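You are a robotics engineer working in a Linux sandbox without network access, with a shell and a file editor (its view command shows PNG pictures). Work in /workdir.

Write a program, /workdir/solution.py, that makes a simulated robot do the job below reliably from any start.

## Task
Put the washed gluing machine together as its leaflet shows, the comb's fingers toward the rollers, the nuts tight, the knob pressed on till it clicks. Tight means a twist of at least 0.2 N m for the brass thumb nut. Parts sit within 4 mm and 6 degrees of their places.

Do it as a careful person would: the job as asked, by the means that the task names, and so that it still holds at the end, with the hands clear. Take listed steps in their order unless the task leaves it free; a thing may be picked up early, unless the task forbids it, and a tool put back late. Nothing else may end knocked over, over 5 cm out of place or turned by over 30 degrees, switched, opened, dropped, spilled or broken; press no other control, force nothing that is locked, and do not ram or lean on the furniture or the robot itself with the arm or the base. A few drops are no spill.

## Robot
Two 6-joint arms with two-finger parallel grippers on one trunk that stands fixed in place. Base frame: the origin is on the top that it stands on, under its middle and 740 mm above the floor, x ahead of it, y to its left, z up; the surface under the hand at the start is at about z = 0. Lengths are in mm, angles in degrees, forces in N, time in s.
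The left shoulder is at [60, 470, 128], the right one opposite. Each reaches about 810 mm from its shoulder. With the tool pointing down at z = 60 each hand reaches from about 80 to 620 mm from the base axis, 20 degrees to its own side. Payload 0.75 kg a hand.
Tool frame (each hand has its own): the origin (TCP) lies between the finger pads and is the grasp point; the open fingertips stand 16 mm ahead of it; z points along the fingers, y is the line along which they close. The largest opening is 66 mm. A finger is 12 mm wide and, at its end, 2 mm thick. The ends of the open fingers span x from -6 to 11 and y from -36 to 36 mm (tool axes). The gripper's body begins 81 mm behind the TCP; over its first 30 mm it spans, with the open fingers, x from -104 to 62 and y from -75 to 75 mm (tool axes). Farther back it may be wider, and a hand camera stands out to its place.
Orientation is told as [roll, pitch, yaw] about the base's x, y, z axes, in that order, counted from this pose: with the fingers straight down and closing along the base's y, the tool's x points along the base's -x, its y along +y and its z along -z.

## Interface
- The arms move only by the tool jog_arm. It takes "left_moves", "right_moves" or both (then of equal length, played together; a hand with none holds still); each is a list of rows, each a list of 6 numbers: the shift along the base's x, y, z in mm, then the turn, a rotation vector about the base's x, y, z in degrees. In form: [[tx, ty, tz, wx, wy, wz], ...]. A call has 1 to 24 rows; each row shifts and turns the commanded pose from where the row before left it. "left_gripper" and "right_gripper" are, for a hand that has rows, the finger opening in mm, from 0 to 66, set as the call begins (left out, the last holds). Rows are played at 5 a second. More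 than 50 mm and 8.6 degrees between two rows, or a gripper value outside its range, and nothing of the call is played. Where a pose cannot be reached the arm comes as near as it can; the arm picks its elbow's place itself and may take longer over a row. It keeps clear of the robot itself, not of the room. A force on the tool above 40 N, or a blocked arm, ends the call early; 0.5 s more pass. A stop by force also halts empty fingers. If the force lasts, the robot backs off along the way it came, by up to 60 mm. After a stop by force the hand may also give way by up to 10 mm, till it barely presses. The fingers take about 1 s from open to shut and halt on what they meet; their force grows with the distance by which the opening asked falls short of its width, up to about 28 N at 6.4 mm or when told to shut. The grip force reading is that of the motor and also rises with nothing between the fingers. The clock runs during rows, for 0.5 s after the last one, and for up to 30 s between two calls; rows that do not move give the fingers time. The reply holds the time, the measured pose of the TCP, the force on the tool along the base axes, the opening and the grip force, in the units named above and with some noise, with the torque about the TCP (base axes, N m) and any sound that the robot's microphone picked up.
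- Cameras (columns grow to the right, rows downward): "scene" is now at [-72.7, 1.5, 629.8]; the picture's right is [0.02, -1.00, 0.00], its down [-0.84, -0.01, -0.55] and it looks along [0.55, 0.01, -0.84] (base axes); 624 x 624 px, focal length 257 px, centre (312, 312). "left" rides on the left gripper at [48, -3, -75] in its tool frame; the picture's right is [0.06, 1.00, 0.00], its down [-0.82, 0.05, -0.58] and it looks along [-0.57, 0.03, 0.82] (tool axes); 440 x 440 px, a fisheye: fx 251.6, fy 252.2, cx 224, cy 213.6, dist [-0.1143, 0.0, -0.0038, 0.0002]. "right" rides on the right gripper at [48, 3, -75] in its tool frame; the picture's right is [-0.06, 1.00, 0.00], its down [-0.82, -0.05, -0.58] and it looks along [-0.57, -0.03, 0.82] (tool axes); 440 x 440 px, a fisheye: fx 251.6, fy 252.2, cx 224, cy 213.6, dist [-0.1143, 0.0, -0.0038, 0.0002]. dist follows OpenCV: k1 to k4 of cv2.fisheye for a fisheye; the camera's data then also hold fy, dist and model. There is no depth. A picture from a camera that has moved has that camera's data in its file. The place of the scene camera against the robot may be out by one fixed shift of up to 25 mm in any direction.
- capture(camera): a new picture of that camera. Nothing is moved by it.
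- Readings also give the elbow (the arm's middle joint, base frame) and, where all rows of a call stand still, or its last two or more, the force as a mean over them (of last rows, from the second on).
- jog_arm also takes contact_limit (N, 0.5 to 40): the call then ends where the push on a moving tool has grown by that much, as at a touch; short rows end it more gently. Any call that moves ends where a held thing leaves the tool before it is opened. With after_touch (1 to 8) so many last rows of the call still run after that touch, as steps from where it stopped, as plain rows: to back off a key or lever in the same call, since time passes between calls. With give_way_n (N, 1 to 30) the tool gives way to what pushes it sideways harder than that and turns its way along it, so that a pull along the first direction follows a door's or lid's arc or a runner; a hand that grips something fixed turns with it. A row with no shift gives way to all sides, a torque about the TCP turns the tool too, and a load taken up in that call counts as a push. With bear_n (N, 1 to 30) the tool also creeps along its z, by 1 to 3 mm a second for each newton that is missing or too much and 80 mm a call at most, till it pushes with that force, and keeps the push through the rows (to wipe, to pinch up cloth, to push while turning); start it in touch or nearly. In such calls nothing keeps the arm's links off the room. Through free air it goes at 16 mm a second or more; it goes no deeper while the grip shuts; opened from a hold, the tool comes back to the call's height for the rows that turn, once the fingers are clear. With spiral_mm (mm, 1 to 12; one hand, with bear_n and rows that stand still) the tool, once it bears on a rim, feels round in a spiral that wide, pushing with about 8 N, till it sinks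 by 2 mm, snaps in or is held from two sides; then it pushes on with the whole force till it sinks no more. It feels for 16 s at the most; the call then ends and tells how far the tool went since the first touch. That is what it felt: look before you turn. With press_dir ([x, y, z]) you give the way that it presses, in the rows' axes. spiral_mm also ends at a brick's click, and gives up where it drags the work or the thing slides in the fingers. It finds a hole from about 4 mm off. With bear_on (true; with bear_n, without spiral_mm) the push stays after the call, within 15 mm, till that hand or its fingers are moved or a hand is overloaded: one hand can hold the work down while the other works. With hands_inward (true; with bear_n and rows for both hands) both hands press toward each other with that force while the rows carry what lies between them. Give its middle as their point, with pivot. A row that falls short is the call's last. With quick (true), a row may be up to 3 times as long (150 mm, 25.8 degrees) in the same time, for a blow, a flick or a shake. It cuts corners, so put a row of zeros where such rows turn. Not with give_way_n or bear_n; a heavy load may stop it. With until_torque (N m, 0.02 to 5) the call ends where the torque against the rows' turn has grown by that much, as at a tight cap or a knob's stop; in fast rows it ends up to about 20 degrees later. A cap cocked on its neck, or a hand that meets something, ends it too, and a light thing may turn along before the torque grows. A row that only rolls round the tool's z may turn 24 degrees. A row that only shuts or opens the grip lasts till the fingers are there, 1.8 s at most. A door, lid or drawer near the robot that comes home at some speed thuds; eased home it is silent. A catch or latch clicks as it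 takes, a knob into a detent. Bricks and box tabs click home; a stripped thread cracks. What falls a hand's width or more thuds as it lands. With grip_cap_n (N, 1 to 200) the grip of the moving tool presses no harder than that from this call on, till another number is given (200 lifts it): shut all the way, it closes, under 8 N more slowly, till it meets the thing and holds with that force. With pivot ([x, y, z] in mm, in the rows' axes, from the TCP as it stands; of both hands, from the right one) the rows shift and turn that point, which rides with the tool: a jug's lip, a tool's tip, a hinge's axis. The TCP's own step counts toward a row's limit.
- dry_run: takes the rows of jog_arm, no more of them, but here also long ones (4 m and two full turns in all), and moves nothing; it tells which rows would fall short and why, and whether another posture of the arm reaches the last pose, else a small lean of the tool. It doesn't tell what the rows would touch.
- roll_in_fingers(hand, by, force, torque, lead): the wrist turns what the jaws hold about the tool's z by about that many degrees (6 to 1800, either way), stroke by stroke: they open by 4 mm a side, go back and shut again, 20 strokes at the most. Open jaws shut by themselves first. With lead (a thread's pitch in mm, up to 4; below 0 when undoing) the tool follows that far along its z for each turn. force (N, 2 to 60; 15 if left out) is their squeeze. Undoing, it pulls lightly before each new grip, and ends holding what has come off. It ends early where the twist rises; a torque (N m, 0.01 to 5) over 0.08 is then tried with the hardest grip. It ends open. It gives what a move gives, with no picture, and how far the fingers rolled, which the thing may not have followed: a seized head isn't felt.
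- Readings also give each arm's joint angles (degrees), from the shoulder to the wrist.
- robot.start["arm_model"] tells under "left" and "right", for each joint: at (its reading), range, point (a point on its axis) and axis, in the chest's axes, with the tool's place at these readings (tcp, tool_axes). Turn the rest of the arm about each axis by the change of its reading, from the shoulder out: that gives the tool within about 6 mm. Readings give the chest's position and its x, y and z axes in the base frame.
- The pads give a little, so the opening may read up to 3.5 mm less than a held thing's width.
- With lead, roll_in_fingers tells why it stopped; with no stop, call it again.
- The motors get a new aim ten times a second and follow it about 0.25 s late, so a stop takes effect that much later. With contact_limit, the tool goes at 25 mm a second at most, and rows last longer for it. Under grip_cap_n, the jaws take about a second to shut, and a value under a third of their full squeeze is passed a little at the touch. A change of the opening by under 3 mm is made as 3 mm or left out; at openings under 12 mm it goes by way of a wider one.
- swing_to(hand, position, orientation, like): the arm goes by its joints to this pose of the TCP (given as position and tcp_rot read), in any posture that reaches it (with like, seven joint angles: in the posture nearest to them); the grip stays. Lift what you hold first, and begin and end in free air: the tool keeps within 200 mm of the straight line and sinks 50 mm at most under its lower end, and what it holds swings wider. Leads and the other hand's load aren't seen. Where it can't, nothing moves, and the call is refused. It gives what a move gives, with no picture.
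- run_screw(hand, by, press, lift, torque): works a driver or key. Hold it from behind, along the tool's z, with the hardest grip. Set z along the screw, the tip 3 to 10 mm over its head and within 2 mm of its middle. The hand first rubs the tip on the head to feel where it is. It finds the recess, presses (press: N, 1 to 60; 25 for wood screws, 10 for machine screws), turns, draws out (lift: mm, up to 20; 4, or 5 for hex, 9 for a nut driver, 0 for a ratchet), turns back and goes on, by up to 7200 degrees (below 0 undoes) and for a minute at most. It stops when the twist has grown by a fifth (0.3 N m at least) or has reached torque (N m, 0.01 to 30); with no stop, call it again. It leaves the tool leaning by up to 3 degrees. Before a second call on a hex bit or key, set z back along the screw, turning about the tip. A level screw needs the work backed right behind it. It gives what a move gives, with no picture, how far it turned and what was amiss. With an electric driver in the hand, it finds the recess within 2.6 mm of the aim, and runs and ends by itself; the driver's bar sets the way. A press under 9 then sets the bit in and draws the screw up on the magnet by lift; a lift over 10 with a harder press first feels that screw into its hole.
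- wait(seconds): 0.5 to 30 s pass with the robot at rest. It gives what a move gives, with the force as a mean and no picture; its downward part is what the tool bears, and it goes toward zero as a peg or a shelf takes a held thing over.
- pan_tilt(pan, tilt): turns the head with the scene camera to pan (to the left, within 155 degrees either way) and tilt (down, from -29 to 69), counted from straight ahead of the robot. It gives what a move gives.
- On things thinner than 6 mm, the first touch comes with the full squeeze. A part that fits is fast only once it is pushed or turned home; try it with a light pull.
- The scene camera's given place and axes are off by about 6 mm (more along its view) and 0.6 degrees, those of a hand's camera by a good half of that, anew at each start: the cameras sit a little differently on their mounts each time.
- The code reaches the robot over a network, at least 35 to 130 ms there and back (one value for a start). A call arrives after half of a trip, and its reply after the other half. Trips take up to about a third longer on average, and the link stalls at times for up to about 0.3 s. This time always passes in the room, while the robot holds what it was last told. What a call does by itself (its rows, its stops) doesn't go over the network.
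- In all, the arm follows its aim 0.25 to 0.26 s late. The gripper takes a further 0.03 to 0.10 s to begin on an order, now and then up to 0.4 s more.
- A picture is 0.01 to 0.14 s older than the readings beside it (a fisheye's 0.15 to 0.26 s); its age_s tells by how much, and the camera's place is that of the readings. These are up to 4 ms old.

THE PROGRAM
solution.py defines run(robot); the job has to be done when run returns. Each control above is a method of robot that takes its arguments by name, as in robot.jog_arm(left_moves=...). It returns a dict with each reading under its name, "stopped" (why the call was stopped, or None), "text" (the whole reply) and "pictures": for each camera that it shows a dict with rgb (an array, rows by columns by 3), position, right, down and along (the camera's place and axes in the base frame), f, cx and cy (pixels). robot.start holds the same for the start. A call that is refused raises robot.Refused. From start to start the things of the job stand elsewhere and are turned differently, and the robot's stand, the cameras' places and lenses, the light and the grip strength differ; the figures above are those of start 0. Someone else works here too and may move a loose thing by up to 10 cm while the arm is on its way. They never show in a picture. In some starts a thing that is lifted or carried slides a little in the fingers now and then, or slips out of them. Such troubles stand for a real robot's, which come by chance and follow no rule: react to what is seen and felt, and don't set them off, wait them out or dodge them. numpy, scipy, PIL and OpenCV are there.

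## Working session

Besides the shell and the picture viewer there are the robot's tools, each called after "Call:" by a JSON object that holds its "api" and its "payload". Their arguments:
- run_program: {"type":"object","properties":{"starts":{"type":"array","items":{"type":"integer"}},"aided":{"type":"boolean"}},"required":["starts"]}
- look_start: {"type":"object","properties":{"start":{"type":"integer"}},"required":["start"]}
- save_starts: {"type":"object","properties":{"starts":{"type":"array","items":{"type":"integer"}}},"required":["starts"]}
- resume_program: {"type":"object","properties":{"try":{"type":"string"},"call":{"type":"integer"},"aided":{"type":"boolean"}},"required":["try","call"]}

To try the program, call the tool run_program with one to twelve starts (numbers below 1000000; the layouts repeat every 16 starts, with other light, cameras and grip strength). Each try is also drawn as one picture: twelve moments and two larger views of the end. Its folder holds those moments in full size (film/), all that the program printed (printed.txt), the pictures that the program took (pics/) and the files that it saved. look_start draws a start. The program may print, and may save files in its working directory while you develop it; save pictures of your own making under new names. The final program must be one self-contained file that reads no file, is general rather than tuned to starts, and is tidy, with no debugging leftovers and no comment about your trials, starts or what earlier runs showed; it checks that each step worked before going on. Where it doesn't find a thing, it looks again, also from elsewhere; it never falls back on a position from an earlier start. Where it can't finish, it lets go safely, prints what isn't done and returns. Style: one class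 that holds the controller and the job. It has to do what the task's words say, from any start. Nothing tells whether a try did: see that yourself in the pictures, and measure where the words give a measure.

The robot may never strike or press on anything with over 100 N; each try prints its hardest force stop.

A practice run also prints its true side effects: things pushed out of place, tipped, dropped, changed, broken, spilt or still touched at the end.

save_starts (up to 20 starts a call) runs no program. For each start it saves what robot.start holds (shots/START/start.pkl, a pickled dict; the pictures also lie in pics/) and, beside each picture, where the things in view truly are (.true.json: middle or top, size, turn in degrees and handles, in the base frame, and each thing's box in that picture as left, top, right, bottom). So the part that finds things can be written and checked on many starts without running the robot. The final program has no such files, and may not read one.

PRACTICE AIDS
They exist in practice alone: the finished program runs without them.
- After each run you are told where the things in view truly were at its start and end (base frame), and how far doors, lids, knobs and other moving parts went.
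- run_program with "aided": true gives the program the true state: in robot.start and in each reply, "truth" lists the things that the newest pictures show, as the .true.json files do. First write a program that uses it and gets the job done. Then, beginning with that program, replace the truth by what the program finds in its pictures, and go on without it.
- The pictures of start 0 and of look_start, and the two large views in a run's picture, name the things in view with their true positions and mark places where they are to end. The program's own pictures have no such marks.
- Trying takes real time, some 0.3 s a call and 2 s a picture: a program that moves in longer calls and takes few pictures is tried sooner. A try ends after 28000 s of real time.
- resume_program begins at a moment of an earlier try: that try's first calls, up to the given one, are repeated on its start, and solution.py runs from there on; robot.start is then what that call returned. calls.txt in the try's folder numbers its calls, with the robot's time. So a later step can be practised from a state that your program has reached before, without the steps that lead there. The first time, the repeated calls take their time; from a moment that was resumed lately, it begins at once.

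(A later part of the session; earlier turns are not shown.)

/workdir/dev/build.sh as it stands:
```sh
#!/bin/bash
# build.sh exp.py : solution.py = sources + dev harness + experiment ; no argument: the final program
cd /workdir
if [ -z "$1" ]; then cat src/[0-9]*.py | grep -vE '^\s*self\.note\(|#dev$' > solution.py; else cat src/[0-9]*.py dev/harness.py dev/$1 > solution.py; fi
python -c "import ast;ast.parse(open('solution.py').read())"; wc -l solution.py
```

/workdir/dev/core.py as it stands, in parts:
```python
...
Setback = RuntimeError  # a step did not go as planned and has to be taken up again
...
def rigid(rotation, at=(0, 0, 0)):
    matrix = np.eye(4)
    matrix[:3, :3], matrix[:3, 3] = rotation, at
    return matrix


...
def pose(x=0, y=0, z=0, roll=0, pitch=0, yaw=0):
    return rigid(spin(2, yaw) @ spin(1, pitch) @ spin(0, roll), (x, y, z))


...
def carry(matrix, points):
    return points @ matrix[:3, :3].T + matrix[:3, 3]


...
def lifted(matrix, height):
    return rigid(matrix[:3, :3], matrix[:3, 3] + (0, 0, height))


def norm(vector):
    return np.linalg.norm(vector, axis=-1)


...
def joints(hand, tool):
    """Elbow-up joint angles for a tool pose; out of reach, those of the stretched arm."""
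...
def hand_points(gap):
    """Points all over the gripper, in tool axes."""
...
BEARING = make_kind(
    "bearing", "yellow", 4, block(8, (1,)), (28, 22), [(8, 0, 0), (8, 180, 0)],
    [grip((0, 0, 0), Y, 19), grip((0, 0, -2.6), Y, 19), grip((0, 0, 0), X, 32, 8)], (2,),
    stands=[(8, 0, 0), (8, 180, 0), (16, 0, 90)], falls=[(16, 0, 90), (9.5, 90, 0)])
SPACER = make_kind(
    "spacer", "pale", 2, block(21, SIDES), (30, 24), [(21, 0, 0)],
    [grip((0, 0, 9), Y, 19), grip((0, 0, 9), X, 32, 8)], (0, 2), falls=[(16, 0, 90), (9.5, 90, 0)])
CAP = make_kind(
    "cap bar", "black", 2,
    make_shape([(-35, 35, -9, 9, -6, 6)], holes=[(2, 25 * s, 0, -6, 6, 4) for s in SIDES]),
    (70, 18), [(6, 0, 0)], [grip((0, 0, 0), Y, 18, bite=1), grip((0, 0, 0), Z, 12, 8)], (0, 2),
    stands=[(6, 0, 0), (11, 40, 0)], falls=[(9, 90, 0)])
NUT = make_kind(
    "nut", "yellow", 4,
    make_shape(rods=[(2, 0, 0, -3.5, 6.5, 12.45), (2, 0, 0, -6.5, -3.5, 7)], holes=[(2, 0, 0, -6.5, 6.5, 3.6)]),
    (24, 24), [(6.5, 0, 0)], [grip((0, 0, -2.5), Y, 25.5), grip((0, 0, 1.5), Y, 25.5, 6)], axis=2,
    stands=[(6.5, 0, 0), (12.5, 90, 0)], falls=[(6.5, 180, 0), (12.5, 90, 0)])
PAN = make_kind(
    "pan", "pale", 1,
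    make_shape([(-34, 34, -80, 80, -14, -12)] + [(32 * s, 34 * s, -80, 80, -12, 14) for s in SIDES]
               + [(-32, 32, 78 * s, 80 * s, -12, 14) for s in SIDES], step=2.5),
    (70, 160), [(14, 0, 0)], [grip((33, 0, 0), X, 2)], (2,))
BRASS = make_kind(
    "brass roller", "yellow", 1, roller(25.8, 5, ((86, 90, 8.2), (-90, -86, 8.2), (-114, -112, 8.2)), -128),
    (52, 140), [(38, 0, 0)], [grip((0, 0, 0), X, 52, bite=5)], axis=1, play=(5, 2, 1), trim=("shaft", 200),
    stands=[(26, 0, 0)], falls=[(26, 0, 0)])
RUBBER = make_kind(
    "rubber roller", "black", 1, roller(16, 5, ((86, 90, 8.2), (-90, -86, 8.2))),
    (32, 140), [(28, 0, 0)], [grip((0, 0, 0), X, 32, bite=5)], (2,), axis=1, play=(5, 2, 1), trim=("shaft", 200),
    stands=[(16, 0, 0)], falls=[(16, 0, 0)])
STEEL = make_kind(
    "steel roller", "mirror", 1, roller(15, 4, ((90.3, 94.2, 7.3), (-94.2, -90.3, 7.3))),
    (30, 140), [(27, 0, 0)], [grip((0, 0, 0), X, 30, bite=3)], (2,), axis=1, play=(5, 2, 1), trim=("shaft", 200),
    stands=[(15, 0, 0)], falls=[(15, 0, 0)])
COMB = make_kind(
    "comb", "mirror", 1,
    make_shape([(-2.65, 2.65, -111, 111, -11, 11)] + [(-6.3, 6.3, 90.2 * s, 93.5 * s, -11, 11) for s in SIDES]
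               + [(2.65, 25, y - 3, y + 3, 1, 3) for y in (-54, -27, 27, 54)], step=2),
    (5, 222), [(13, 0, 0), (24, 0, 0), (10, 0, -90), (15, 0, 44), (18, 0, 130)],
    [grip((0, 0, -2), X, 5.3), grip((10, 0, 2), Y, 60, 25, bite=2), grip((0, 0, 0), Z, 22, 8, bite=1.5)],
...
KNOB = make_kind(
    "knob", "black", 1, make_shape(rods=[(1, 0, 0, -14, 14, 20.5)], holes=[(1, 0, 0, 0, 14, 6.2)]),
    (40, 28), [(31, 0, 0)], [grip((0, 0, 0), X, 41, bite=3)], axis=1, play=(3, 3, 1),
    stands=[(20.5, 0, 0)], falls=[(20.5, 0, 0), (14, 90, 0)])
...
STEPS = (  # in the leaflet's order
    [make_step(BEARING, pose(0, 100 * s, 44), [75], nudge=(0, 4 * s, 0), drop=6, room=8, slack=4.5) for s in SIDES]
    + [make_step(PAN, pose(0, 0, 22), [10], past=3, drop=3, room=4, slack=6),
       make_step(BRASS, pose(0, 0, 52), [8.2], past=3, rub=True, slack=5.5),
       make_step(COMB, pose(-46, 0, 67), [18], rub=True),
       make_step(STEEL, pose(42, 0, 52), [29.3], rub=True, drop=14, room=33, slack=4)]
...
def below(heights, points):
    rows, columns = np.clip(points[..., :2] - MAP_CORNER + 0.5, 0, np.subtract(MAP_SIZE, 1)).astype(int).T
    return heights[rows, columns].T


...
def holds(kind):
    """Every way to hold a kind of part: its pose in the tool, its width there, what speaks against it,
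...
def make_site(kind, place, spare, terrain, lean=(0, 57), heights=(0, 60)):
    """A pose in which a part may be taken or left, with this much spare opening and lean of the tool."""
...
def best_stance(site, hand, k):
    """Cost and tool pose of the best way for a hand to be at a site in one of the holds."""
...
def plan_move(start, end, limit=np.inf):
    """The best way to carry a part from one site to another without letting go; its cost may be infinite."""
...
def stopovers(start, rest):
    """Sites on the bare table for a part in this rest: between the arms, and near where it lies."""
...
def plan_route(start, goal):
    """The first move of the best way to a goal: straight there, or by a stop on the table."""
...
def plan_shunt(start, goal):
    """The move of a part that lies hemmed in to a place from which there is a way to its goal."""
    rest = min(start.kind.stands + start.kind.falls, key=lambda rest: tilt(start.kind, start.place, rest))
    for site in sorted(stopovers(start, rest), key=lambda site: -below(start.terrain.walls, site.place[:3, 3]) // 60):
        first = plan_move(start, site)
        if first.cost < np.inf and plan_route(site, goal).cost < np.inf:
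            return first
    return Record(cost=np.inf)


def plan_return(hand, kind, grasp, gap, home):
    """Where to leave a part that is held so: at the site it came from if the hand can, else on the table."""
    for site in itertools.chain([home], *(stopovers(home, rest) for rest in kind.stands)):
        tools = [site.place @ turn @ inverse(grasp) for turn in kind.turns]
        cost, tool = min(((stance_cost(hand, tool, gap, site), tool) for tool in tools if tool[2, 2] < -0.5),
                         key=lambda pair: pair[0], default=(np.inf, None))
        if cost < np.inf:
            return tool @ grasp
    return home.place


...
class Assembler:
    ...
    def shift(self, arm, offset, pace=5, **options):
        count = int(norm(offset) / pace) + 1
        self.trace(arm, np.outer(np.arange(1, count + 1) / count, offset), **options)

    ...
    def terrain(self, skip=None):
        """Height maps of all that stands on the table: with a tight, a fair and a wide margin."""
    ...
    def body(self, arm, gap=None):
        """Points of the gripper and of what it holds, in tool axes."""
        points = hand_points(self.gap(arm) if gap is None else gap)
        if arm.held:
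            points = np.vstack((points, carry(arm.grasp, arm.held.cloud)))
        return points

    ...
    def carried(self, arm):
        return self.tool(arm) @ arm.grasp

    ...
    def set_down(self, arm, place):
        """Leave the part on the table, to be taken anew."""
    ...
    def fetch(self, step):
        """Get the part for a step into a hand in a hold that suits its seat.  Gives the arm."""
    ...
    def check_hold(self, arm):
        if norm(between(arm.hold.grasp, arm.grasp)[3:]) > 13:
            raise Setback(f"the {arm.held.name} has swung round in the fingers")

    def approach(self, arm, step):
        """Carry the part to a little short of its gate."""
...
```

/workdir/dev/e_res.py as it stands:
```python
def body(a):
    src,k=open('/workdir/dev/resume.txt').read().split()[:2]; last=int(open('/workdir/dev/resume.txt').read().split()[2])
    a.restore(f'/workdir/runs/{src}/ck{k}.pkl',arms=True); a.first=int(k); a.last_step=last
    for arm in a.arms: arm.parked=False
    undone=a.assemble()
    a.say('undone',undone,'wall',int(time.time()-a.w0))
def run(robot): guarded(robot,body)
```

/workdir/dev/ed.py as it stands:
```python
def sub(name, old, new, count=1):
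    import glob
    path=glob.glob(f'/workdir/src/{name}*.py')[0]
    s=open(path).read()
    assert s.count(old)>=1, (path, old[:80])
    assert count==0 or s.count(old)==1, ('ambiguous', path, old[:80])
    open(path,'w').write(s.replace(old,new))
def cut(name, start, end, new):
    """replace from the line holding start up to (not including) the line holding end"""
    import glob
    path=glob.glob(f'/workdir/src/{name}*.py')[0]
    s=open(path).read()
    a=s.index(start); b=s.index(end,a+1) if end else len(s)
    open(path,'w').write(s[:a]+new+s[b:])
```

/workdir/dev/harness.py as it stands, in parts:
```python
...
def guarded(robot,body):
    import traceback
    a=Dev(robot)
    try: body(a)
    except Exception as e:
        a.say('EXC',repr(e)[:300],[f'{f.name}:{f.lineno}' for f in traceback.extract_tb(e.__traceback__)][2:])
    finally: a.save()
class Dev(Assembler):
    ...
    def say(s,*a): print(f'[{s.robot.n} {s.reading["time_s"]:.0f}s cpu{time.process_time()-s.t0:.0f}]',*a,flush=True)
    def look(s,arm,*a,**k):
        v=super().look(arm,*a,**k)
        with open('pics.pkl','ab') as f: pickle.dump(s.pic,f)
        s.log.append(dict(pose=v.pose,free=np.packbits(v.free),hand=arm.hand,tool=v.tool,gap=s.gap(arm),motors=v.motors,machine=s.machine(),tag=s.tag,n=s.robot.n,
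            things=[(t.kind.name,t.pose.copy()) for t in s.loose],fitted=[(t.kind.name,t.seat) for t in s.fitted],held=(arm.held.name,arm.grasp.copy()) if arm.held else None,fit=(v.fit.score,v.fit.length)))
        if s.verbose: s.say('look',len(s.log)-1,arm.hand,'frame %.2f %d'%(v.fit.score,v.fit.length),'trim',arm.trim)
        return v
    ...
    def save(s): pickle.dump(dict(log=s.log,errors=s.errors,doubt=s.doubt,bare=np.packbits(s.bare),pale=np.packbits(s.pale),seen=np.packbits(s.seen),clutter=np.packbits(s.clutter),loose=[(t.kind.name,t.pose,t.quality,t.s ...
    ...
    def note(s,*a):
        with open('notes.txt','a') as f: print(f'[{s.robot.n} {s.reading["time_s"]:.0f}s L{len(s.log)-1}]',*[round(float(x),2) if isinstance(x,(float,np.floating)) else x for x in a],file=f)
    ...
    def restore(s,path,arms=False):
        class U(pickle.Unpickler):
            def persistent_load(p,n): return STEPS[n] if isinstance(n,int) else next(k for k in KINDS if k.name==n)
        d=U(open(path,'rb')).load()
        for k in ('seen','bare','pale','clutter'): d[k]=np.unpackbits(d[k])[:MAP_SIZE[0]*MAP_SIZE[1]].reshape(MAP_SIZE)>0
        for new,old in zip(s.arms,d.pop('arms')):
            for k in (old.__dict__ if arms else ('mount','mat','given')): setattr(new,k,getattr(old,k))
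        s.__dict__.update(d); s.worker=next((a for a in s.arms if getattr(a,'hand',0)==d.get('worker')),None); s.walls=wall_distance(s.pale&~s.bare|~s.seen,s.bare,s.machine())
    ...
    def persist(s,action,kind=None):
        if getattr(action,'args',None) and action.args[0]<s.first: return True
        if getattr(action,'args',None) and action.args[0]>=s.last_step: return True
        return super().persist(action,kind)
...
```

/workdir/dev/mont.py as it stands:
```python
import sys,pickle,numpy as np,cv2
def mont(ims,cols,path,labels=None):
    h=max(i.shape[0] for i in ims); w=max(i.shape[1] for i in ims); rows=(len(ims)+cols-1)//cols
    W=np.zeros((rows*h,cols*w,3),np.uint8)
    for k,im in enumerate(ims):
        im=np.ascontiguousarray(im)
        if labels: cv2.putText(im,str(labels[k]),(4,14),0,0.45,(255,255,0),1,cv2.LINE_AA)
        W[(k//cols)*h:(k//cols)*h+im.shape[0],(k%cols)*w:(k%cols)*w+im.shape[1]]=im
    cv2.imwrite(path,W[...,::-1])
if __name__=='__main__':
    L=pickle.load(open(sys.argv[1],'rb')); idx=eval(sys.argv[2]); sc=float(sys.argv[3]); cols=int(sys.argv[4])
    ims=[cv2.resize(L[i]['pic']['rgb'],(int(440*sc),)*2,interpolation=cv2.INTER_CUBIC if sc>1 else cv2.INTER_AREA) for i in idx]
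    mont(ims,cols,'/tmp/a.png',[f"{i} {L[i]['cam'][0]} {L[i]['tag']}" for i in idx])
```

```bash
cd /workdir/dev && sed -n 4,12p t_plan6.py && cat > t_prof.py <<'EOF'
from lib import *
exec(open('/workdir/dev/harness.py').read())
import cProfile,pstats
a=Dev.__new__(Dev); a.arms=[Record(),Record()]; a.restore(f'/workdir/runs/040_start77/ck11.pkl'); a.note=lambda *x:None
step=STEPS[len(a.fitted)]; kind=step.kind
a.loose=[p for p in a.loose if p.kind is not kind]
p=Record(kind=kind,pose=pose(281,-376,yaw=40)@kind.falls[0],quality=1.5,shown=1,scale=1); a.loose.append(p)
start=make_site(kind,p.pose,12,a.terrain(p))
ok=[k for k,h in enumerate(holds(kind)) if best_stance(start,'right',k)[0]<np.inf]
print([(k,holds(kind)[k].width,round(best_stance(start,'right',k)[0])) for k in ok])
for i,site in enumerate(stopovers(start,kind.stands[1])):
    if i%7: continue
    t0=time.time(); print(site.place[:3,3],site.bounds[ok].round(),plan_move(start,site).cost,time.time()-t0)
    k=ok[np.argmin(site.bounds[ok])]
    for tool in site.tools[k][:1]: print('   ',carry(tool,hand_points(24))[:,2].min(),joints('right',tool))
EOF
timeout 200 python t_prof.py
```

```text
for run,ck in (('040_start77',11),('040_start73',13),('040_start76',17),('040_start75',4),('040_start75',3)):
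    a=Dev.__new__(Dev); a.arms=[Record(),Record()]; a.restore(f'/workdir/runs/{run}/ck{max(ck,1)}.pkl'); a.note=lambda *x:None
    step=STEPS[len(a.fitted)]; kind=step.kind
    a.loose=[p for p in a.loose if p.kind is not kind]; T=a.terrain(); base=list(a.loose)
    for rest in kind.falls:
      res=[]
      for trial in range(4):
        while True:
            P=pose(rng.uniform(100,500),rng.uniform(-450,100) if max(kind.plan)<100 else rng.uniform(0,400),yaw=rng.uniform(0,360))@rest
[(88, 12, 1), (89, 12, 0), (90, 12, 0), (91, 12, 0), (92, 12, 1), (93, 12, 3), (94, 12, 6), (95, 12, 9), (108, 12, 1), (109, 12, 0), (110, 12, 0), (111, 12, 0), (112, 12, 1), (113, 12, 3), (114, 12, 6), (115, 12, 9), (125, 12, 9), (126, 12, 6), (127, 12, 3), (128, 12, 1), (129, 12, 0), (130, 12, 0), (131, 12, 0), (132, 12, 1), (145, 12, 9), (146, 12, 6), (147, 12, 3), (148, 12, 1), (149, 12, 0), (150, 12, 0), (151, 12, 0), (152, 12, 1)]
[160.00   0.00  11.00] [35.00 34.00 34.00 34.00 35.00 36.00   inf   inf 35.00 34.00 34.00 34.00 35.00 36.00   inf   inf   inf   inf 36.00 35.00 34.00 34.00 34.00 35.00   inf   inf 36.00 35.00
 34.00 34.00 34.00 35.00] inf 0.00203704833984375
    0.04590932466531683 [ 80.70  88.11   0.00 -11.33 140.96  75.15]
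[160.00   0.00  11.00] [35.00 34.00 34.00 34.00 35.00 36.00   inf   inf 35.00 34.00 34.00 34.00 35.00 36.00   inf   inf   inf   inf 36.00 35.00 34.00 34.00 34.00 35.00   inf   inf 36.00 35.00
 34.00 34.00 34.00 35.00] inf 0.009255647659301758
    0.04590932466531683 [ 61.19  35.32 104.26  80.08  41.70 146.47]
[ 140.00 -110.00   11.00] [35.00 34.00 34.00 34.00 35.00 36.00   inf   inf 35.00 34.00 34.00 34.00 35.00 36.00   inf   inf   inf   inf 36.00 35.00 34.00 34.00 34.00 35.00   inf   inf 36.00 35.00
 34.00 34.00 34.00 35.00] inf 0.01170969009399414
    0.04590932466531683 [ 97.75  45.81  83.99 -37.34  87.07  52.54]
[ 140.00 -110.00   11.00] [35.00 34.00 34.00 34.00 35.00 36.00   inf   inf 35.00 34.00 34.00 34.00 35.00 36.00   inf   inf   inf   inf 36.00 35.00 34.00 34.00 34.00 35.00   inf   inf 36.00 35.00
 34.00 34.00 34.00 35.00] inf 0.011737346649169922
    0.04590932466531683 [ 55.50  43.29  88.90  39.44  83.67 127.91]
[140.00 110.00  11.00] [35.00 34.00 34.00 34.00 35.00 36.00   inf   inf 35.00 34.00 34.00 34.00 35.00 36.00   inf   inf   inf   inf 36.00 35.00 34.00 34.00 34.00 35.00   inf   inf 36.00 35.00
 34.00 34.00 34.00 35.00] inf 0.008236169815063477
    0.04590932466531683 [ 97.35  54.52  66.89 -60.82  54.07  13.42]
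[140.00 110.00  11.00] [35.00 34.00 34.00 34.00 35.00 36.00   inf   inf 35.00 34.00 34.00 34.00 35.00 36.00   inf   inf   inf   inf 36.00 35.00 34.00 34.00 34.00 35.00   inf   inf 36.00 35.00
 34.00 34.00 34.00 35.00] inf 0.0010304450988769531
    0.04590932466531683 [ 77.05  88.36   0.00  19.87 138.63 116.33]
[ 100.00 -160.00   11.00] [35.00 34.00 34.00 34.00 35.00 36.00   inf   inf 35.00 34.00 34.00 34.00 35.00 36.00   inf   inf   inf   inf 36.00 35.00 34.00 34.00 34.00 35.00   inf   inf 36.00 35.00
 34.00 34.00 34.00 35.00] inf 0.002054452896118164
    0.04590932466531683 [ 76.05   8.56 151.12 158.71  30.58  99.47]
[ 320.00 -300.00   11.00] [35.00 34.00 34.00 34.00 35.00 36.00   inf   inf 35.00 34.00 34.00 34.00 35.00 36.00   inf   inf   inf   inf 36.00 35.00 34.00 34.00 34.00 35.00   inf   inf 36.00 35.00
 34.00 34.00 34.00 35.00] inf 0.011766433715820312
    0.04590932466531683 [ 60.08  34.27 106.27 -43.24  75.39  55.37]
[ 320.00 -300.00   11.00] [35.00 34.00 34.00 34.00 35.00 36.00   inf   inf 35.00 34.00 34.00 34.00 35.00 36.00   inf   inf   inf   inf 36.00 35.00 34.00 34.00 34.00 35.00   inf   inf 36.00 35.00
 34.00 34.00 34.00 35.00] inf 0.011780738830566406
    0.04590932466531683 [ 11.88  40.23  94.84  30.80  87.01 118.17]
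[ 270.00 -260.00   11.00] [35.00 34.00 34.00 34.00 35.00 36.00   inf   inf 35.00 34.00 34.00 34.00 35.00 36.00   inf   inf   inf   inf 36.00 35.00 34.00 34.00 34.00 35.00   inf   inf 36.00 35.00
 34.00 34.00 34.00 35.00] inf 0.00917959213256836
    0.04590932466531683 [ 78.04  17.15 137.50 -80.03  49.54  56.61]
[ 270.00 -260.00   11.00] [35.00 34.00 34.00 34.00 35.00 36.00   inf   inf 35.00 34.00 34.00 34.00 35.00 36.00   inf   inf   inf   inf 36.00 35.00 34.00 34.00 34.00 35.00   inf   inf 36.00 35.00
 34.00 34.00 34.00 35.00] inf 0.011742830276489258
    0.04590932466531683 [ 39.18  46.92  81.83   7.15 100.80  97.28]
[ 300.00 -390.00   11.00] [35.00 34.00 34.00 34.00 35.00 36.00   inf   inf 35.00 34.00 34.00 34.00 35.00 36.00   inf   inf   inf   inf 36.00 35.00 34.00 34.00 34.00 35.00   inf   inf 36.00 35.00
 34.00 34.00 34.00 35.00] inf 0.007466316223144531
    0.04590932466531683 [-21.47  10.67 148.00  80.41  50.20 117.92]
```

```bash
cd /workdir/dev && python - <<'EOF'
from ed import *
sub('20','(11, 40, 0)]','(13.5, 45, 0)]')
cut('45','    for site in sorted(stopovers(start, rest), key','def plan_return','''    sites = sorted(stopovers(start, rest), key=lambda site: -below(start.terrain.walls, site.place[:3, 3]) // 60)
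    moves = (move for site in sites if (move := plan_move(start, site)).cost < np.inf)
    return next((move for move in itertools.islice(moves, 12) if plan_route(move.end, goal).cost < np.inf),
                Record(cost=np.inf))


''')
EOF
timeout 560 python t_plan6.py 1
```

```text
cap bar [0.00 1.00 0.00 9.00] (281,-376) r45>seat 11s | (181,-306) r45>seat 10s | (212,-183) r45>seat 11s | (306,-386) r45>seat 13s
nut [ 0.00  0.00 -1.00  6.00] (411,-113) r90>r0>seat 5s | (116,-159) l90>r90>r0>seat 10s | (125,-97) l90>r90>r0>seat 10s | (337,-307) r90>l0>seat 5s
nut [ 0.00  1.00  0.00 12.00] (159,1) l90>l0>seat 6s | (415,-345) r90>r0>seat 6s | (177,-405) r90>r0>seat 6s | (445,32) l0>seat 2s
knob [ 0.00  0.00  1.00 20.00] (210,-446) r0>seat 4s | (433,-416) seat 0s | (166,-244) seat 0s | (377,-352) r0>seat 3s
knob [ 0.00  1.00  0.00 14.00] (102,-306) r0>seat 10s | (129,-308) r0>seat 10s | (379,-379) r0>seat 10s | (335,12) r0>seat 12s
comb [ 0.00  0.00 -1.00 11.00] (489,310) l180>l90>r90>r0>seat 6s | (436,156) l180>l90>r90>r0>seat 8s | (297,389) l90>r90>r0>seat 3s | (118,70) l90>l90>l0>seat 4s
brass roller [ 0.00  0.00  1.00 26.00] (438,376) seat 0s | (358,379) seat 0s | (425,370) seat 0s | (391,347) seat 0s
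```

```bash
cd /workdir/dev && python - <<'EOF'
s=open('harness.py').read()
s=s.replace("fit=(v.fit.score,v.fit.length)))","fit=(v.fit.score,v.fit.length),truth=s.last.get('truth'),fallen=set(s.fallen)))")
s+='''    drop_in=None
    def play(s,arm,aims,gap=None,*a,**k):
        """dev: let the part fall after so many rows of carrying"""
        if s.drop_in is None or not arm.held or gap is not None: return super().play(arm,aims,gap,*a,**k)
        if s.drop_in>=len(aims): s.drop_in-=len(aims); return super().play(arm,aims,gap,*a,**k)
        n,s.drop_in=s.drop_in,None
        super().play(arm,list(aims[:n+1]),None,*a,**k)
        kind,arm.held,s.focus=arm.held,None,s.carried(arm)[:3,3]
        super().play(arm,list(aims[n+1:n+3]) or [arm.aim],min(arm.width+20,66),halts=("",))
        s.fallen.add(kind.name); s.note('DROPPED',kind.name,s.focus)
        raise Setback(f"the {kind.name} was let fall")
'''
open('harness.py','w').write(s)
open('e_drop.py','w').write('''def body(a):
    S=int(os.getcwd().split('start')[-1]); rng=np.random.default_rng(S)
    a.persist(a.get_bearings)
    order=[NUT,CAP,BEARING,NUT,SPACER,COMB,KNOB,NUT,CAP,BEARING,[BRASS,STEEL,RUBBER][S%3],NUT,[BRASS,STEEL,RUBBER][(S+1)%3],PAN]
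    base=a.candidates
    for kind in order:
        if a.reading['time_s']>2300: break
        step=[t for t in STEPS if t.kind is kind]; step=step[rng.integers(len(step))]
        a.tag=kind.name; a.fallen=set(); a.note('=====',kind.name)
        mine=base(kind)
        if not mine: a.note('RESULT',kind.name,'none'); continue
        target=mine[rng.integers(len(mine))]; others=[p.pose[:3,3].copy() for p in mine if p is not target]
        a.candidates=lambda k: sorted((p for p in a.loose if p.kind is k and all(norm(p.pose[:3,3]-o)>15 for o in others)),key=a.trust,reverse=True)[:1]
        a.drop_in=int(rng.integers(5,8) if rng.random()<0.35 else rng.integers(8,36)); t0=a.reading['time_s']; a.tries=0
        def act():
            a.tries+=1
            if a.tries>6: return
            arm=a.fetch(step); a.check_hold(arm)
            if a.drop_in is not None:
                a.approach(arm,step); a.drop_in=0; a.shift(arm,Z)
            a.note('HELD',len(a.log)-1)
            home=make_site(kind,lifted(rigid(arm.origin[:3,:3],arm.origin[:3,3]),0),6,a.terrain())
            a.set_down(arm,plan_return(arm.hand,kind,arm.grasp,arm.width+6,home))
        ok=a.persist(act,kind) and a.tries<=6
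        a.drop_in=None; a.note('RESULT',kind.name,ok,'tries',a.tries,'time',int(a.reading['time_s']-t0)); a.save()
        if not ok: a.persist(a.free_hands)
    a.say('wall',int(time.time()-a.w0))
def run(robot): guarded(robot,body)
''')
EOF
./build.sh e_drop.py
```

```text
2141 solution.py
```

Call:
{"api": "run_program", "payload": {"starts": [14,15,10,3,5,7,12,2], "aided": true}}

```text
start 14: the program ran to its end; ended at 3494 s after 1241 calls; force stops 2, the hardest at 58 N; side effects: none; picture: runs/041_start14/film.png
truly, at the start (base frame, mm): glue pan middle [362.0, -109.0, 14.0], turned 103.0 degrees; bronze half bearing middle [101.0, -326.0, 8.0], turned -40.0 degrees; white spacer block middle [268.0, -544.0, 21.0], turned -92.0 degrees; bronze half bearing middle [21.0, -292.0, 8.0], turned -89.0 degrees; black cap bar middle [199.0, -318.0, 6.0], turned 10.0 degrees; bronze half bearing middle [514.0, -420.0, 8.0], turned -150.0 degrees; white spacer block middle [203.0, -236.0, 21.0], turned 41.0 degrees; bronze half bearing middle [235.0, -446.0, 8.0], turned -85.0 degrees; black cap bar middle [240.0, -397.0, 6.0], turned -82.0 degrees; brass glue roller middle [145.0, 218.0, 38.0], turned -164.0 degrees; rubber feed roller middle [210.0, 245.0, 28.0], turned -164.0 degrees; steel metering roller middle [267.0, 262.0, 27.0], turned -164.0 degrees; pick-off comb middle [403.0, 299.0, 19.0], turned 6.0 degrees; brass thumb nut middle [28.0, -224.0, 7.0], turned 136.0 degrees; brass thumb nut middle [367.0, -480.0, 7.0], turned -18.0 degrees; brass thumb nut middle [150.0, -357.0, 7.0], turned -89.0 degrees
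truly, at the end (base frame, mm): glue pan middle [362.0, -109.0, 14.0], turned 103.0 degrees; bronze half bearing middle [101.0, -326.0, 8.0], turned -40.0 degrees; white spacer block middle [268.0, -544.0, 21.0], turned -92.0 degrees; bronze half bearing middle [21.0, -292.0, 8.0], turned -89.0 degrees; black cap bar middle [199.0, -318.0, 6.0], turned 10.0 degrees; bronze half bearing middle [514.0, -420.0, 8.0], turned -150.0 degrees; white spacer block middle [178.0, -253.0, 21.0], turned 110.0 degrees; bronze half bearing middle [243.0, -346.0, 8.0], turned 0.0 degrees; black cap bar middle [227.0, -406.0, 6.0], turned -82.0 degrees; brass glue roller middle [142.0, 218.0, 38.0], turned 16.0 degrees; rubber feed roller middle [241.0, 173.0, 28.0], turned 53.0 degrees; steel metering roller middle [267.0, 262.0, 27.0], turned -164.0 degrees; pick-off comb middle [187.0, 186.0, 24.0], turned -74.0 degrees; brass thumb nut middle [119.0, -62.0, 9.0], turned 12.0 degrees; brass thumb nut middle [127.0, -283.0, 13.0], turned -120.0 degrees; brass thumb nut middle [368.0, -330.0, 7.0], turned 31.0 degrees
m.
Setback: no free way for the left arm.
Setback: no free way for the left arm.
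Setback: no free way for the left arm.
Setback: no free way for the left arm.
Setback: no free way for the left arm.
Setback: no free way for the left arm.
Setback: no free way for the left arm.
Setback: no free way for the left arm.
Setback: no free way for the left arm.
Setback: no free way for the left arm.
Setback: no free way for the left arm.
Setback: no free way for the left arm.
Setback: no free way for the left arm.
Setback: no free way for the left arm.
Setback: no free way for the left arm.
Setback: no free way for the left arm.
Setback: no free way for the left arm.
Setback: no free way for the left arm.
Setback: no free way for the left arm.
Setback: no free way for the left arm.
Setback: the comb was let fall.
Setback: no comb is seen within reach.
Setback: no comb is seen within reach.
Setback: no comb is seen within reach.
Setback: no comb is seen within reach.
Setback: the knob was let fall.
Setback: the nut was let fall.
Setback: the fingers did not close on the nut.
Setback: the right arm was halted: stopped in row 24 (right hand): the force on the tool passed its limit at 40 N (the readings are from after the stop); the commanded pose is now the measured one.
Setback: the right arm does not get to where it is sent.
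Setback: the right arm does not get to where it is sent.
Setback: the right arm does not get to where it is sent.
Setback: the cap bar was let fall.
Setback: the bearing was let fall.
Setback: no rubber roller is seen within reach.
Setback: the rubber roller was let fall.
Setback: the right arm does not get to where it is sent.
Setback: the right arm was halted: stopped in row 14 (right hand): the force on the tool passed its limit at 58 N (the readings are from after the stop); the commanded pose is now the measured one.
Setback: the right arm does not get to where it is sent.
Setback: the right arm does not get to where it is sent.
Setback: the right arm does not get to where it is sent.
Setback: the right arm was halted: stopped in row 18 (right hand): the arm was blocked (upper arm on something outside); the commanded pose is now the measured one.
Setback: the fingers did not close on the nut.
Setback: the right arm was halted: stopped in row 19 (right hand): the arm was blocked (upper arm on something outside); the commanded pose is now the measured one.
Setback: the right arm does not get to where it is sent.
[1241 3494s cpu1239] wall 4361

start 15: the program ran to its end; ended at 2324 s after 1016 calls; force stops 0; side effects: none; picture: runs/041_start15/film.png
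truly, at the start (base frame, mm): glue pan middle [463.0, -14.0, 14.0], turned 80.0 degrees; bronze half bearing middle [393.0, -222.0, 8.0], turned -94.0 degrees; white spacer block middle [437.0, -305.0, 21.0], turned -47.0 degrees; bronze half bearing middle [326.0, -251.0, 8.0], turned -89.0 degrees; black cap bar middle [166.0, -11.0, 6.0], turned 154.0 degrees; bronze half bearing middle [328.0, -462.0, 8.0], turned -121.0 degrees; white spacer block middle [532.0, -407.0, 21.0], turned 76.0 degrees; bronze half bearing middle [298.0, -337.0, 8.0], turned -87.0 degrees; black cap bar middle [185.0, -309.0, 6.0], turned 145.0 degrees; brass glue roller middle [139.0, 206.0, 38.0], turned -176.0 degrees; rubber feed roller middle [208.0, 219.0, 28.0], turned -176.0 degrees; steel metering roller middle [268.0, 223.0, 27.0], turned -176.0 degrees; pick-off comb middle [363.0, 213.0, 11.0], turned 97.0 degrees; brass thumb nut middle [258.0, -548.0, 7.0], turned -73.0 degrees; brass thumb nut middle [85.0, -109.0, 7.0], turned -52.0 degrees; brass thumb nut middle [529.0, -327.0, 7.0], turned -52.0 degrees
truly, at the end (base frame, mm): 
[53 183s cpu74] complete [298.00 -46.00]
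Setback: the nut was let fall.
Setback: the cap bar was let fall.
Setback: the bearing was let fall.
Setback: the nut was let fall.
Setback: the spacer was let fall.
Setback: the comb was let fall.
Setback: the knob was let fall.
Setback: the nut was let fall.
Setback: the cap bar was let fall.
Setback: the bearing was let fall.
Setback: the brass roller was let fall.
Setback: no brass roller is seen within reach.
Setback: the brass roller does not lie where it was seen.
Setback: the brass roller does not lie where it was seen.
Setback: no brass roller is seen within reach.
Setback: the brass roller does not lie where it was seen.
Setback: the nut was let fall.
Setback: the pan was let fall.
[1016 2324s cpu595] wall 2890

start 10: the program ran to its end; ended at 2738 s after 926 calls; force stops 0; side effects: none; picture: runs/041_start10/film.png
truly, at the start (base frame, mm): 
truly, at the end (base frame, mm): glue pan middle [411.0, -101.0, 14.0], turned -92.0 degrees; bronze half bearing middle [476.0, -145.0, 8.0], turned -126.0 degrees; white spacer block middle [178.0, -169.0, 21.0], turned 8.0 degrees; bronze half bearing middle [142.0, -61.0, 8.0], turned 30.0 degrees; black cap bar middle [404.0, -329.0, 6.0], turned 111.0 degrees; bronze half bearing middle [100.0, -193.0, 8.0], turned -119.0 degrees; white spacer block middle [273.0, -421.0, 21.0], turned 119.0 degrees; bronze half bearing middle [222.0, -501.0, 8.0], turned -101.0 degrees; black cap bar middle [326.0, -466.0, 6.0], turned 149.0 degrees; brass glue roller middle [157.0, 178.0, 38.0], turned -177.0 degrees; rubber feed roller middle [226.0, 189.0, 28.0], turned -177.0 degrees; steel metering roller middle [286.0, 192.0, 27.0], turned -177.0 degrees; pick-off comb middle [381.0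, -20.0, 21.0], turned -85.0 degrees; brass thumb nut middle [215.0, 18.0, 7.0], turned -105.0 degrees; brass thumb nut middle [279.0, -205.0, 15.0], turned 91.0 degrees; brass thumb nut middle [194.0, -559.0, 7.0], turned -10.0 degrees
[53 171s cpu76] complete [ 298.00 -148.00]
Setback: the nut does not lie where it was seen.
Setback: the nut was let fall.
Setback: the cap bar was let fall.
Setback: the bearing was let fall.
Setback: the nut was let fall.
Setback: no nut is seen within reach.
Setback: no nut is seen within reach.
Setback: the nut does not lie where it was seen.
Setback: the nut does not lie where it was seen.
Setback: no nut is seen within reach.
Setback: the spacer was let fall.
Setback: the comb was let fall.
Setback: no comb is seen within reach.
Setback: no comb is seen within reach.
Setback: no comb is seen within reach.
Setback: no comb is seen within reach.
Setback: no comb is seen within reach.
[926 2738s cpu1034] wall 3752

start 3: the program ran to its end; ended at 2364 s after 813 calls; force stops 0; side effects: none; picture: runs/041_start3/film.png
truly, at the start (base frame, mm): 
truly, at the end (base frame, mm): 
[54 180s cpu77] pan:0 [296.00 -46.00]
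Setback: the nut was let fall.
Setback: no nut is seen within reach.
Setback: the cap bar was let fall.
Setback: the bearing was let fall.
Setback: no bearing is seen within reach.
Setback: no bearing is seen within reach.
Setback: no bearing is seen within reach.
Setback: no bearing is seen within reach.
Setback: the nut was let fall.
Setback: the spacer was let fall.
Setback: no spacer is seen within reach.
Setback: no spacer is seen within reach.
Setback: no spacer is seen within reach.
Setback: no spacer is seen within reach.
Setback: no spacer is seen within reach.
[813 2364s cpu865] wall 3325

start 5: the program ran to its end; ended at 2905 s after 1235 calls; force stops 0; side effects: none; picture: runs/041_start5/film.png
truly, at the start (base frame, mm): glue pan middle [474.0, 17.0, 14.0], turned -94.0 degrees; bronze half bearing middle [491.0, -535.0, 8.0], turned 41.0 degrees; white spacer block middle [269.0, -450.0, 21.0], turned -48.0 degrees; bronze half bearing middle [306.0, -320.0, 8.0], turned -71.0 degrees; black cap bar middle [444.0, -149.0, 6.0], turned 47.0 degrees; bronze half bearing middle [256.0, -213.0, 8.0], turned -90.0 degrees; white spacer block middle [217.0, -95.0, 21.0], turned -174.0 degrees; bronze half bearing middle [150.0, -363.0, 8.0], turned -96.0 degrees; black cap bar middle [381.0, -390.0, 6.0], turned 122.0 degrees; brass glue roller middle [180.0, 287.0, 38.0], turned 175.0 degrees; rubber feed roller middle [250.0, 288.0, 28.0], turned 175.0 degrees; steel metering roller middle [310.0, 282.0, 27.0], turned 175.0 degrees; pick-off comb middle [452.0, 310.0, 19.0], turned 18.0 degrees; brass thumb nut middle [369.0, -519.0, 7.0], turned -155.0 degrees; brass thumb nut middle [127.0, -86.0, 7.0], turned 8.0 degrees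; brass thumb nut middle [229.0, -255.0, 7.0], turned -76.0 degrees
truly, at the end (base frame, mm): glue pan middle [473.0, 15.0, 14.0], turned -94.0 degrees; bronze half bearing middle [563.0, -572.0, 10.0], turned -150.0 degrees; white spacer block middle [151.0, 3.0, 21.0], turned -30.0 degrees; bronze half bearing middle [306.0, -320.0, 8.0], turned -71.0 degrees; black cap bar middle [347.0, -250.0, 6.0], turned -88.0 degrees; bronze half bearing middle [274.0, -251.0, 8.0], turned -153.0 degrees; white spacer block middle [217.0, -95.0, 21.0], turned -174.0 degrees; bronze half bearing middle [150.0, -363.0, 8.0], turned -96.0 degrees; black cap bar middle [380.0, -393.0, 6.0], turned 123.0 degrees; brass glue roller middle [180.0, 287.0, 38.0], turned 175.0 degrees; rubber feed roller middle [279.0, 288.0, 28.0], turned 175.0 degrees; steel metering roller middle [309.0, 283.0, 27.0], turned -5.0 degrees; pick-off comb middle [95.0, -204.0, 16.0], turned 151.0 degrees; brass thumb nut middle [187.0, -51.0, 7.0], turned 106.0 degrees; brass thumb nut middle [123.0, 123.0, 7.0], turned 130.0 degrees; brass thumb nut middle [229.0, -255.0, 7.0], turned -76.0 degrees
[63 192s cpu80] complete [304.00 -54.00]
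Setback: the nut was let fall.
Setback: the nut slipped out of the right hand.
Setback: the cap bar was let fall.
Setback: the bearing was let fall.
Setback: no bearing is seen within reach.
Setback: no bearing is seen within reach.
Setback: no bearing is seen within reach.
Setback: no bearing is seen within reach.
Setback: no bearing is seen within reach.
Setback: the nut was let fall.
Setback: the spacer was let fall.
Setback: the comb was let fall.
Setback: the knob was let fall.
Setback: the nut was let fall.
Setback: the cap bar was let fall.
Setback: the bearing was let fall.
Setback: the rubber roller was let fall.
Setback: no rubber roller is seen within reach.
Setback: no rubber roller is seen within reach.
Setback: no rubber roller is seen within reach.
Setback: no rubber roller is seen within reach.
Setback: no rubber roller is seen within reach.
[1235 2905s cpu846] wall 3640

start 7: the program ran to its end; ended at 2348 s after 827 calls; force stops 1, the hardest at 47 N; side effects: gl nut3 on the floor; picture: runs/041_start7/film.png
truly, at the start (base frame, mm): 
truly, at the end (base frame, mm): 
[53 169s cpu71] complete [294.00 -50.00]
Setback: the nut slipped out of the right hand.
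Setback: the nut was let fall.
Setback: the cap bar was let fall.
Setback: the bearing was let fall.
Setback: the nut was let fall.
Setback: the nut does not lie where it was seen.
Setback: no nut is seen within reach.
Setback: the nut does not lie where it was seen.
Setback: no nut is seen within reach.
Setback: the nut does not lie where it was seen.
Setback: the spacer was let fall.
Setback: the comb was let fall.
Setback: the left arm was halted: stopped in row 3 (left hand): the force on the tool passed its limit at 47 N (the readings are from after the stop); the commanded pose is now the measured one.
Setback: no comb is seen within reach.
Setback: no comb is seen within reach.
Setback: no comb is seen within reach.
Setback: no comb is seen within reach.
[827 2348s cpu875] wall 3332

start 12: the program ran to its end; ended at 2880 s after 1118 calls; force stops 0; side effects: none; picture: runs/041_start12/film.png
truly, at the start (base frame, mm): 
truly, at the end (base frame, mm): glue pan middle [363.0, 27.0, 14.0], turned 90.0 degrees; bronze half bearing middle [77.0, -80.0, 8.0], turned -155.0 degrees; white spacer block middle [447.0, -333.0, 21.0], turned 0.0 degrees; bronze half bearing middle [104.0, -308.0, 8.0], turned 119.0 degrees; black cap bar middle [232.0, -455.0, 6.0], turned 156.0 degrees; bronze half bearing middle [73.0, -214.0, 8.0], turned -179.0 degrees; white spacer block middle [318.0, -120.0, 21.0], turned -15.0 degrees; bronze half bearing middle [250.0, -373.0, 8.0], turned -65.0 degrees; black cap bar middle [307.0, -265.0, 6.0], turned -122.0 degrees; brass glue roller middle [204.0, -58.0, 41.0], turned 180.0 degrees; rubber feed roller middle [113.0, 194.0, 28.0], turned 174.0 degrees; steel metering roller middle [173.0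, 188.0, 27.0], turned 174.0 degrees; pick-off comb middle [276.0, 238.0, 11.0], turned 73.0 degrees; brass thumb nut middle [328.0, 161.0, 7.0], turned -36.0 degrees; brass thumb nut middle [260.0, -368.0, 23.0], turned 154.0 degrees; brass thumb nut middle [335.0, -518.0, 7.0], turned 128.0 degrees
[54 175s cpu74] complete [200.00 -51.00]
Setback: the nut slipped out of the right hand.
Setback: the nut was let fall.
Setback: the cap bar was let fall.
Setback: the bearing slipped out of the right hand.
Setback: the bearing was let fall.
Setback: the nut was let fall.
Setback: the nut does not lie where it was seen.
Setback: the spacer was let fall.
Setback: the comb was let fall.
Setback: the knob was let fall.
Setback: the nut was let fall.
Setback: no nut is seen within reach.
Setback: the fingers did not close on the nut.
Setback: no nut is seen within reach.
Setback: the nut does not lie where it was seen.
Setback: the nut does not lie where it was seen.
Setback: the cap bar was let fall.
Setback: the fingers did not close on the bearing.
Setback: the bearing was let fall.
Setback: the brass roller was let fall.
Setback: no brass roller is seen within reach.
Setback: no brass roller is seen within reach.
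Setback: no brass roller is seen within reach.
Setback: no brass roller is seen within reach.
Setback: no brass roller is seen within reach.
[1118 2880s cpu1103] wall 3932

start 2: the program ran to its end; ended at 2359 s after 970 calls; force stops 0; side effects: none; picture: runs/041_start2/film.png
truly, at the start (base frame, mm): glue pan middle [457.0, 92.0, 14.0], turned 105.0 degrees; bronze half bearing middle [559.0, -418.0, 8.0], turned 6.0 degrees; white spacer block middle [178.0, -293.0, 21.0], turned -155.0 degrees; bronze half bearing middle [252.0, -333.0, 8.0], turned -99.0 degrees; black cap bar middle [154.0, -103.0, 6.0], turned 86.0 degrees; bronze half bearing middle [443.0, -228.0, 8.0], turned -81.0 degrees; white spacer block middle [539.0, -348.0, 21.0], turned 129.0 degrees; bronze half bearing middle [376.0, -417.0, 8.0], turned -58.0 degrees; black cap bar middle [321.0, -306.0, 6.0], turned 12.0 degrees; brass glue roller middle [159.0, 244.0, 38.0], turned 174.0 degrees; rubber feed roller middle [229.0, 245.0, 28.0], turned 174.0 degrees; steel metering roller middle [289.0, 239.0, 27.0], turned 174.0 degrees; pick-off comb middle [346.0, 214.0, 24.0], turned 77.0 degrees; brass thumb nut middle [390.0, -273.0, 7.0], turned 144.0 degrees; brass thumb nut middle [68.0, -261.0, 7.0], turned -24.0 degrees; brass thumb nut middle [173.0, -192.0, 7.0], turned -152.0 degrees
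truly, at the end (base frame, mm): 
[60 200s cpu77] complete [303.00 -49.00]
Setback: the nut was let fall.
Setback: the cap bar was let fall.
Setback: the bearing was let fall.
Setback: the nut was let fall.
Setback: no nut is seen within reach.
Setback: the spacer was let fall.
Setback: the comb was let fall.
Setback: the knob was let fall.
Setback: the nut was let fall.
Setback: no cap bar is seen within reach.
Setback: the cap bar was let fall.
Setback: the bearing was let fall.
Setback: no bearing is seen within reach.
Setback: no bearing is seen within reach.
Setback: no bearing is seen within reach.
Setback: no bearing is seen within reach.
Setback: no bearing is seen within reach.
[970 2359s cpu662] wall 3030
```

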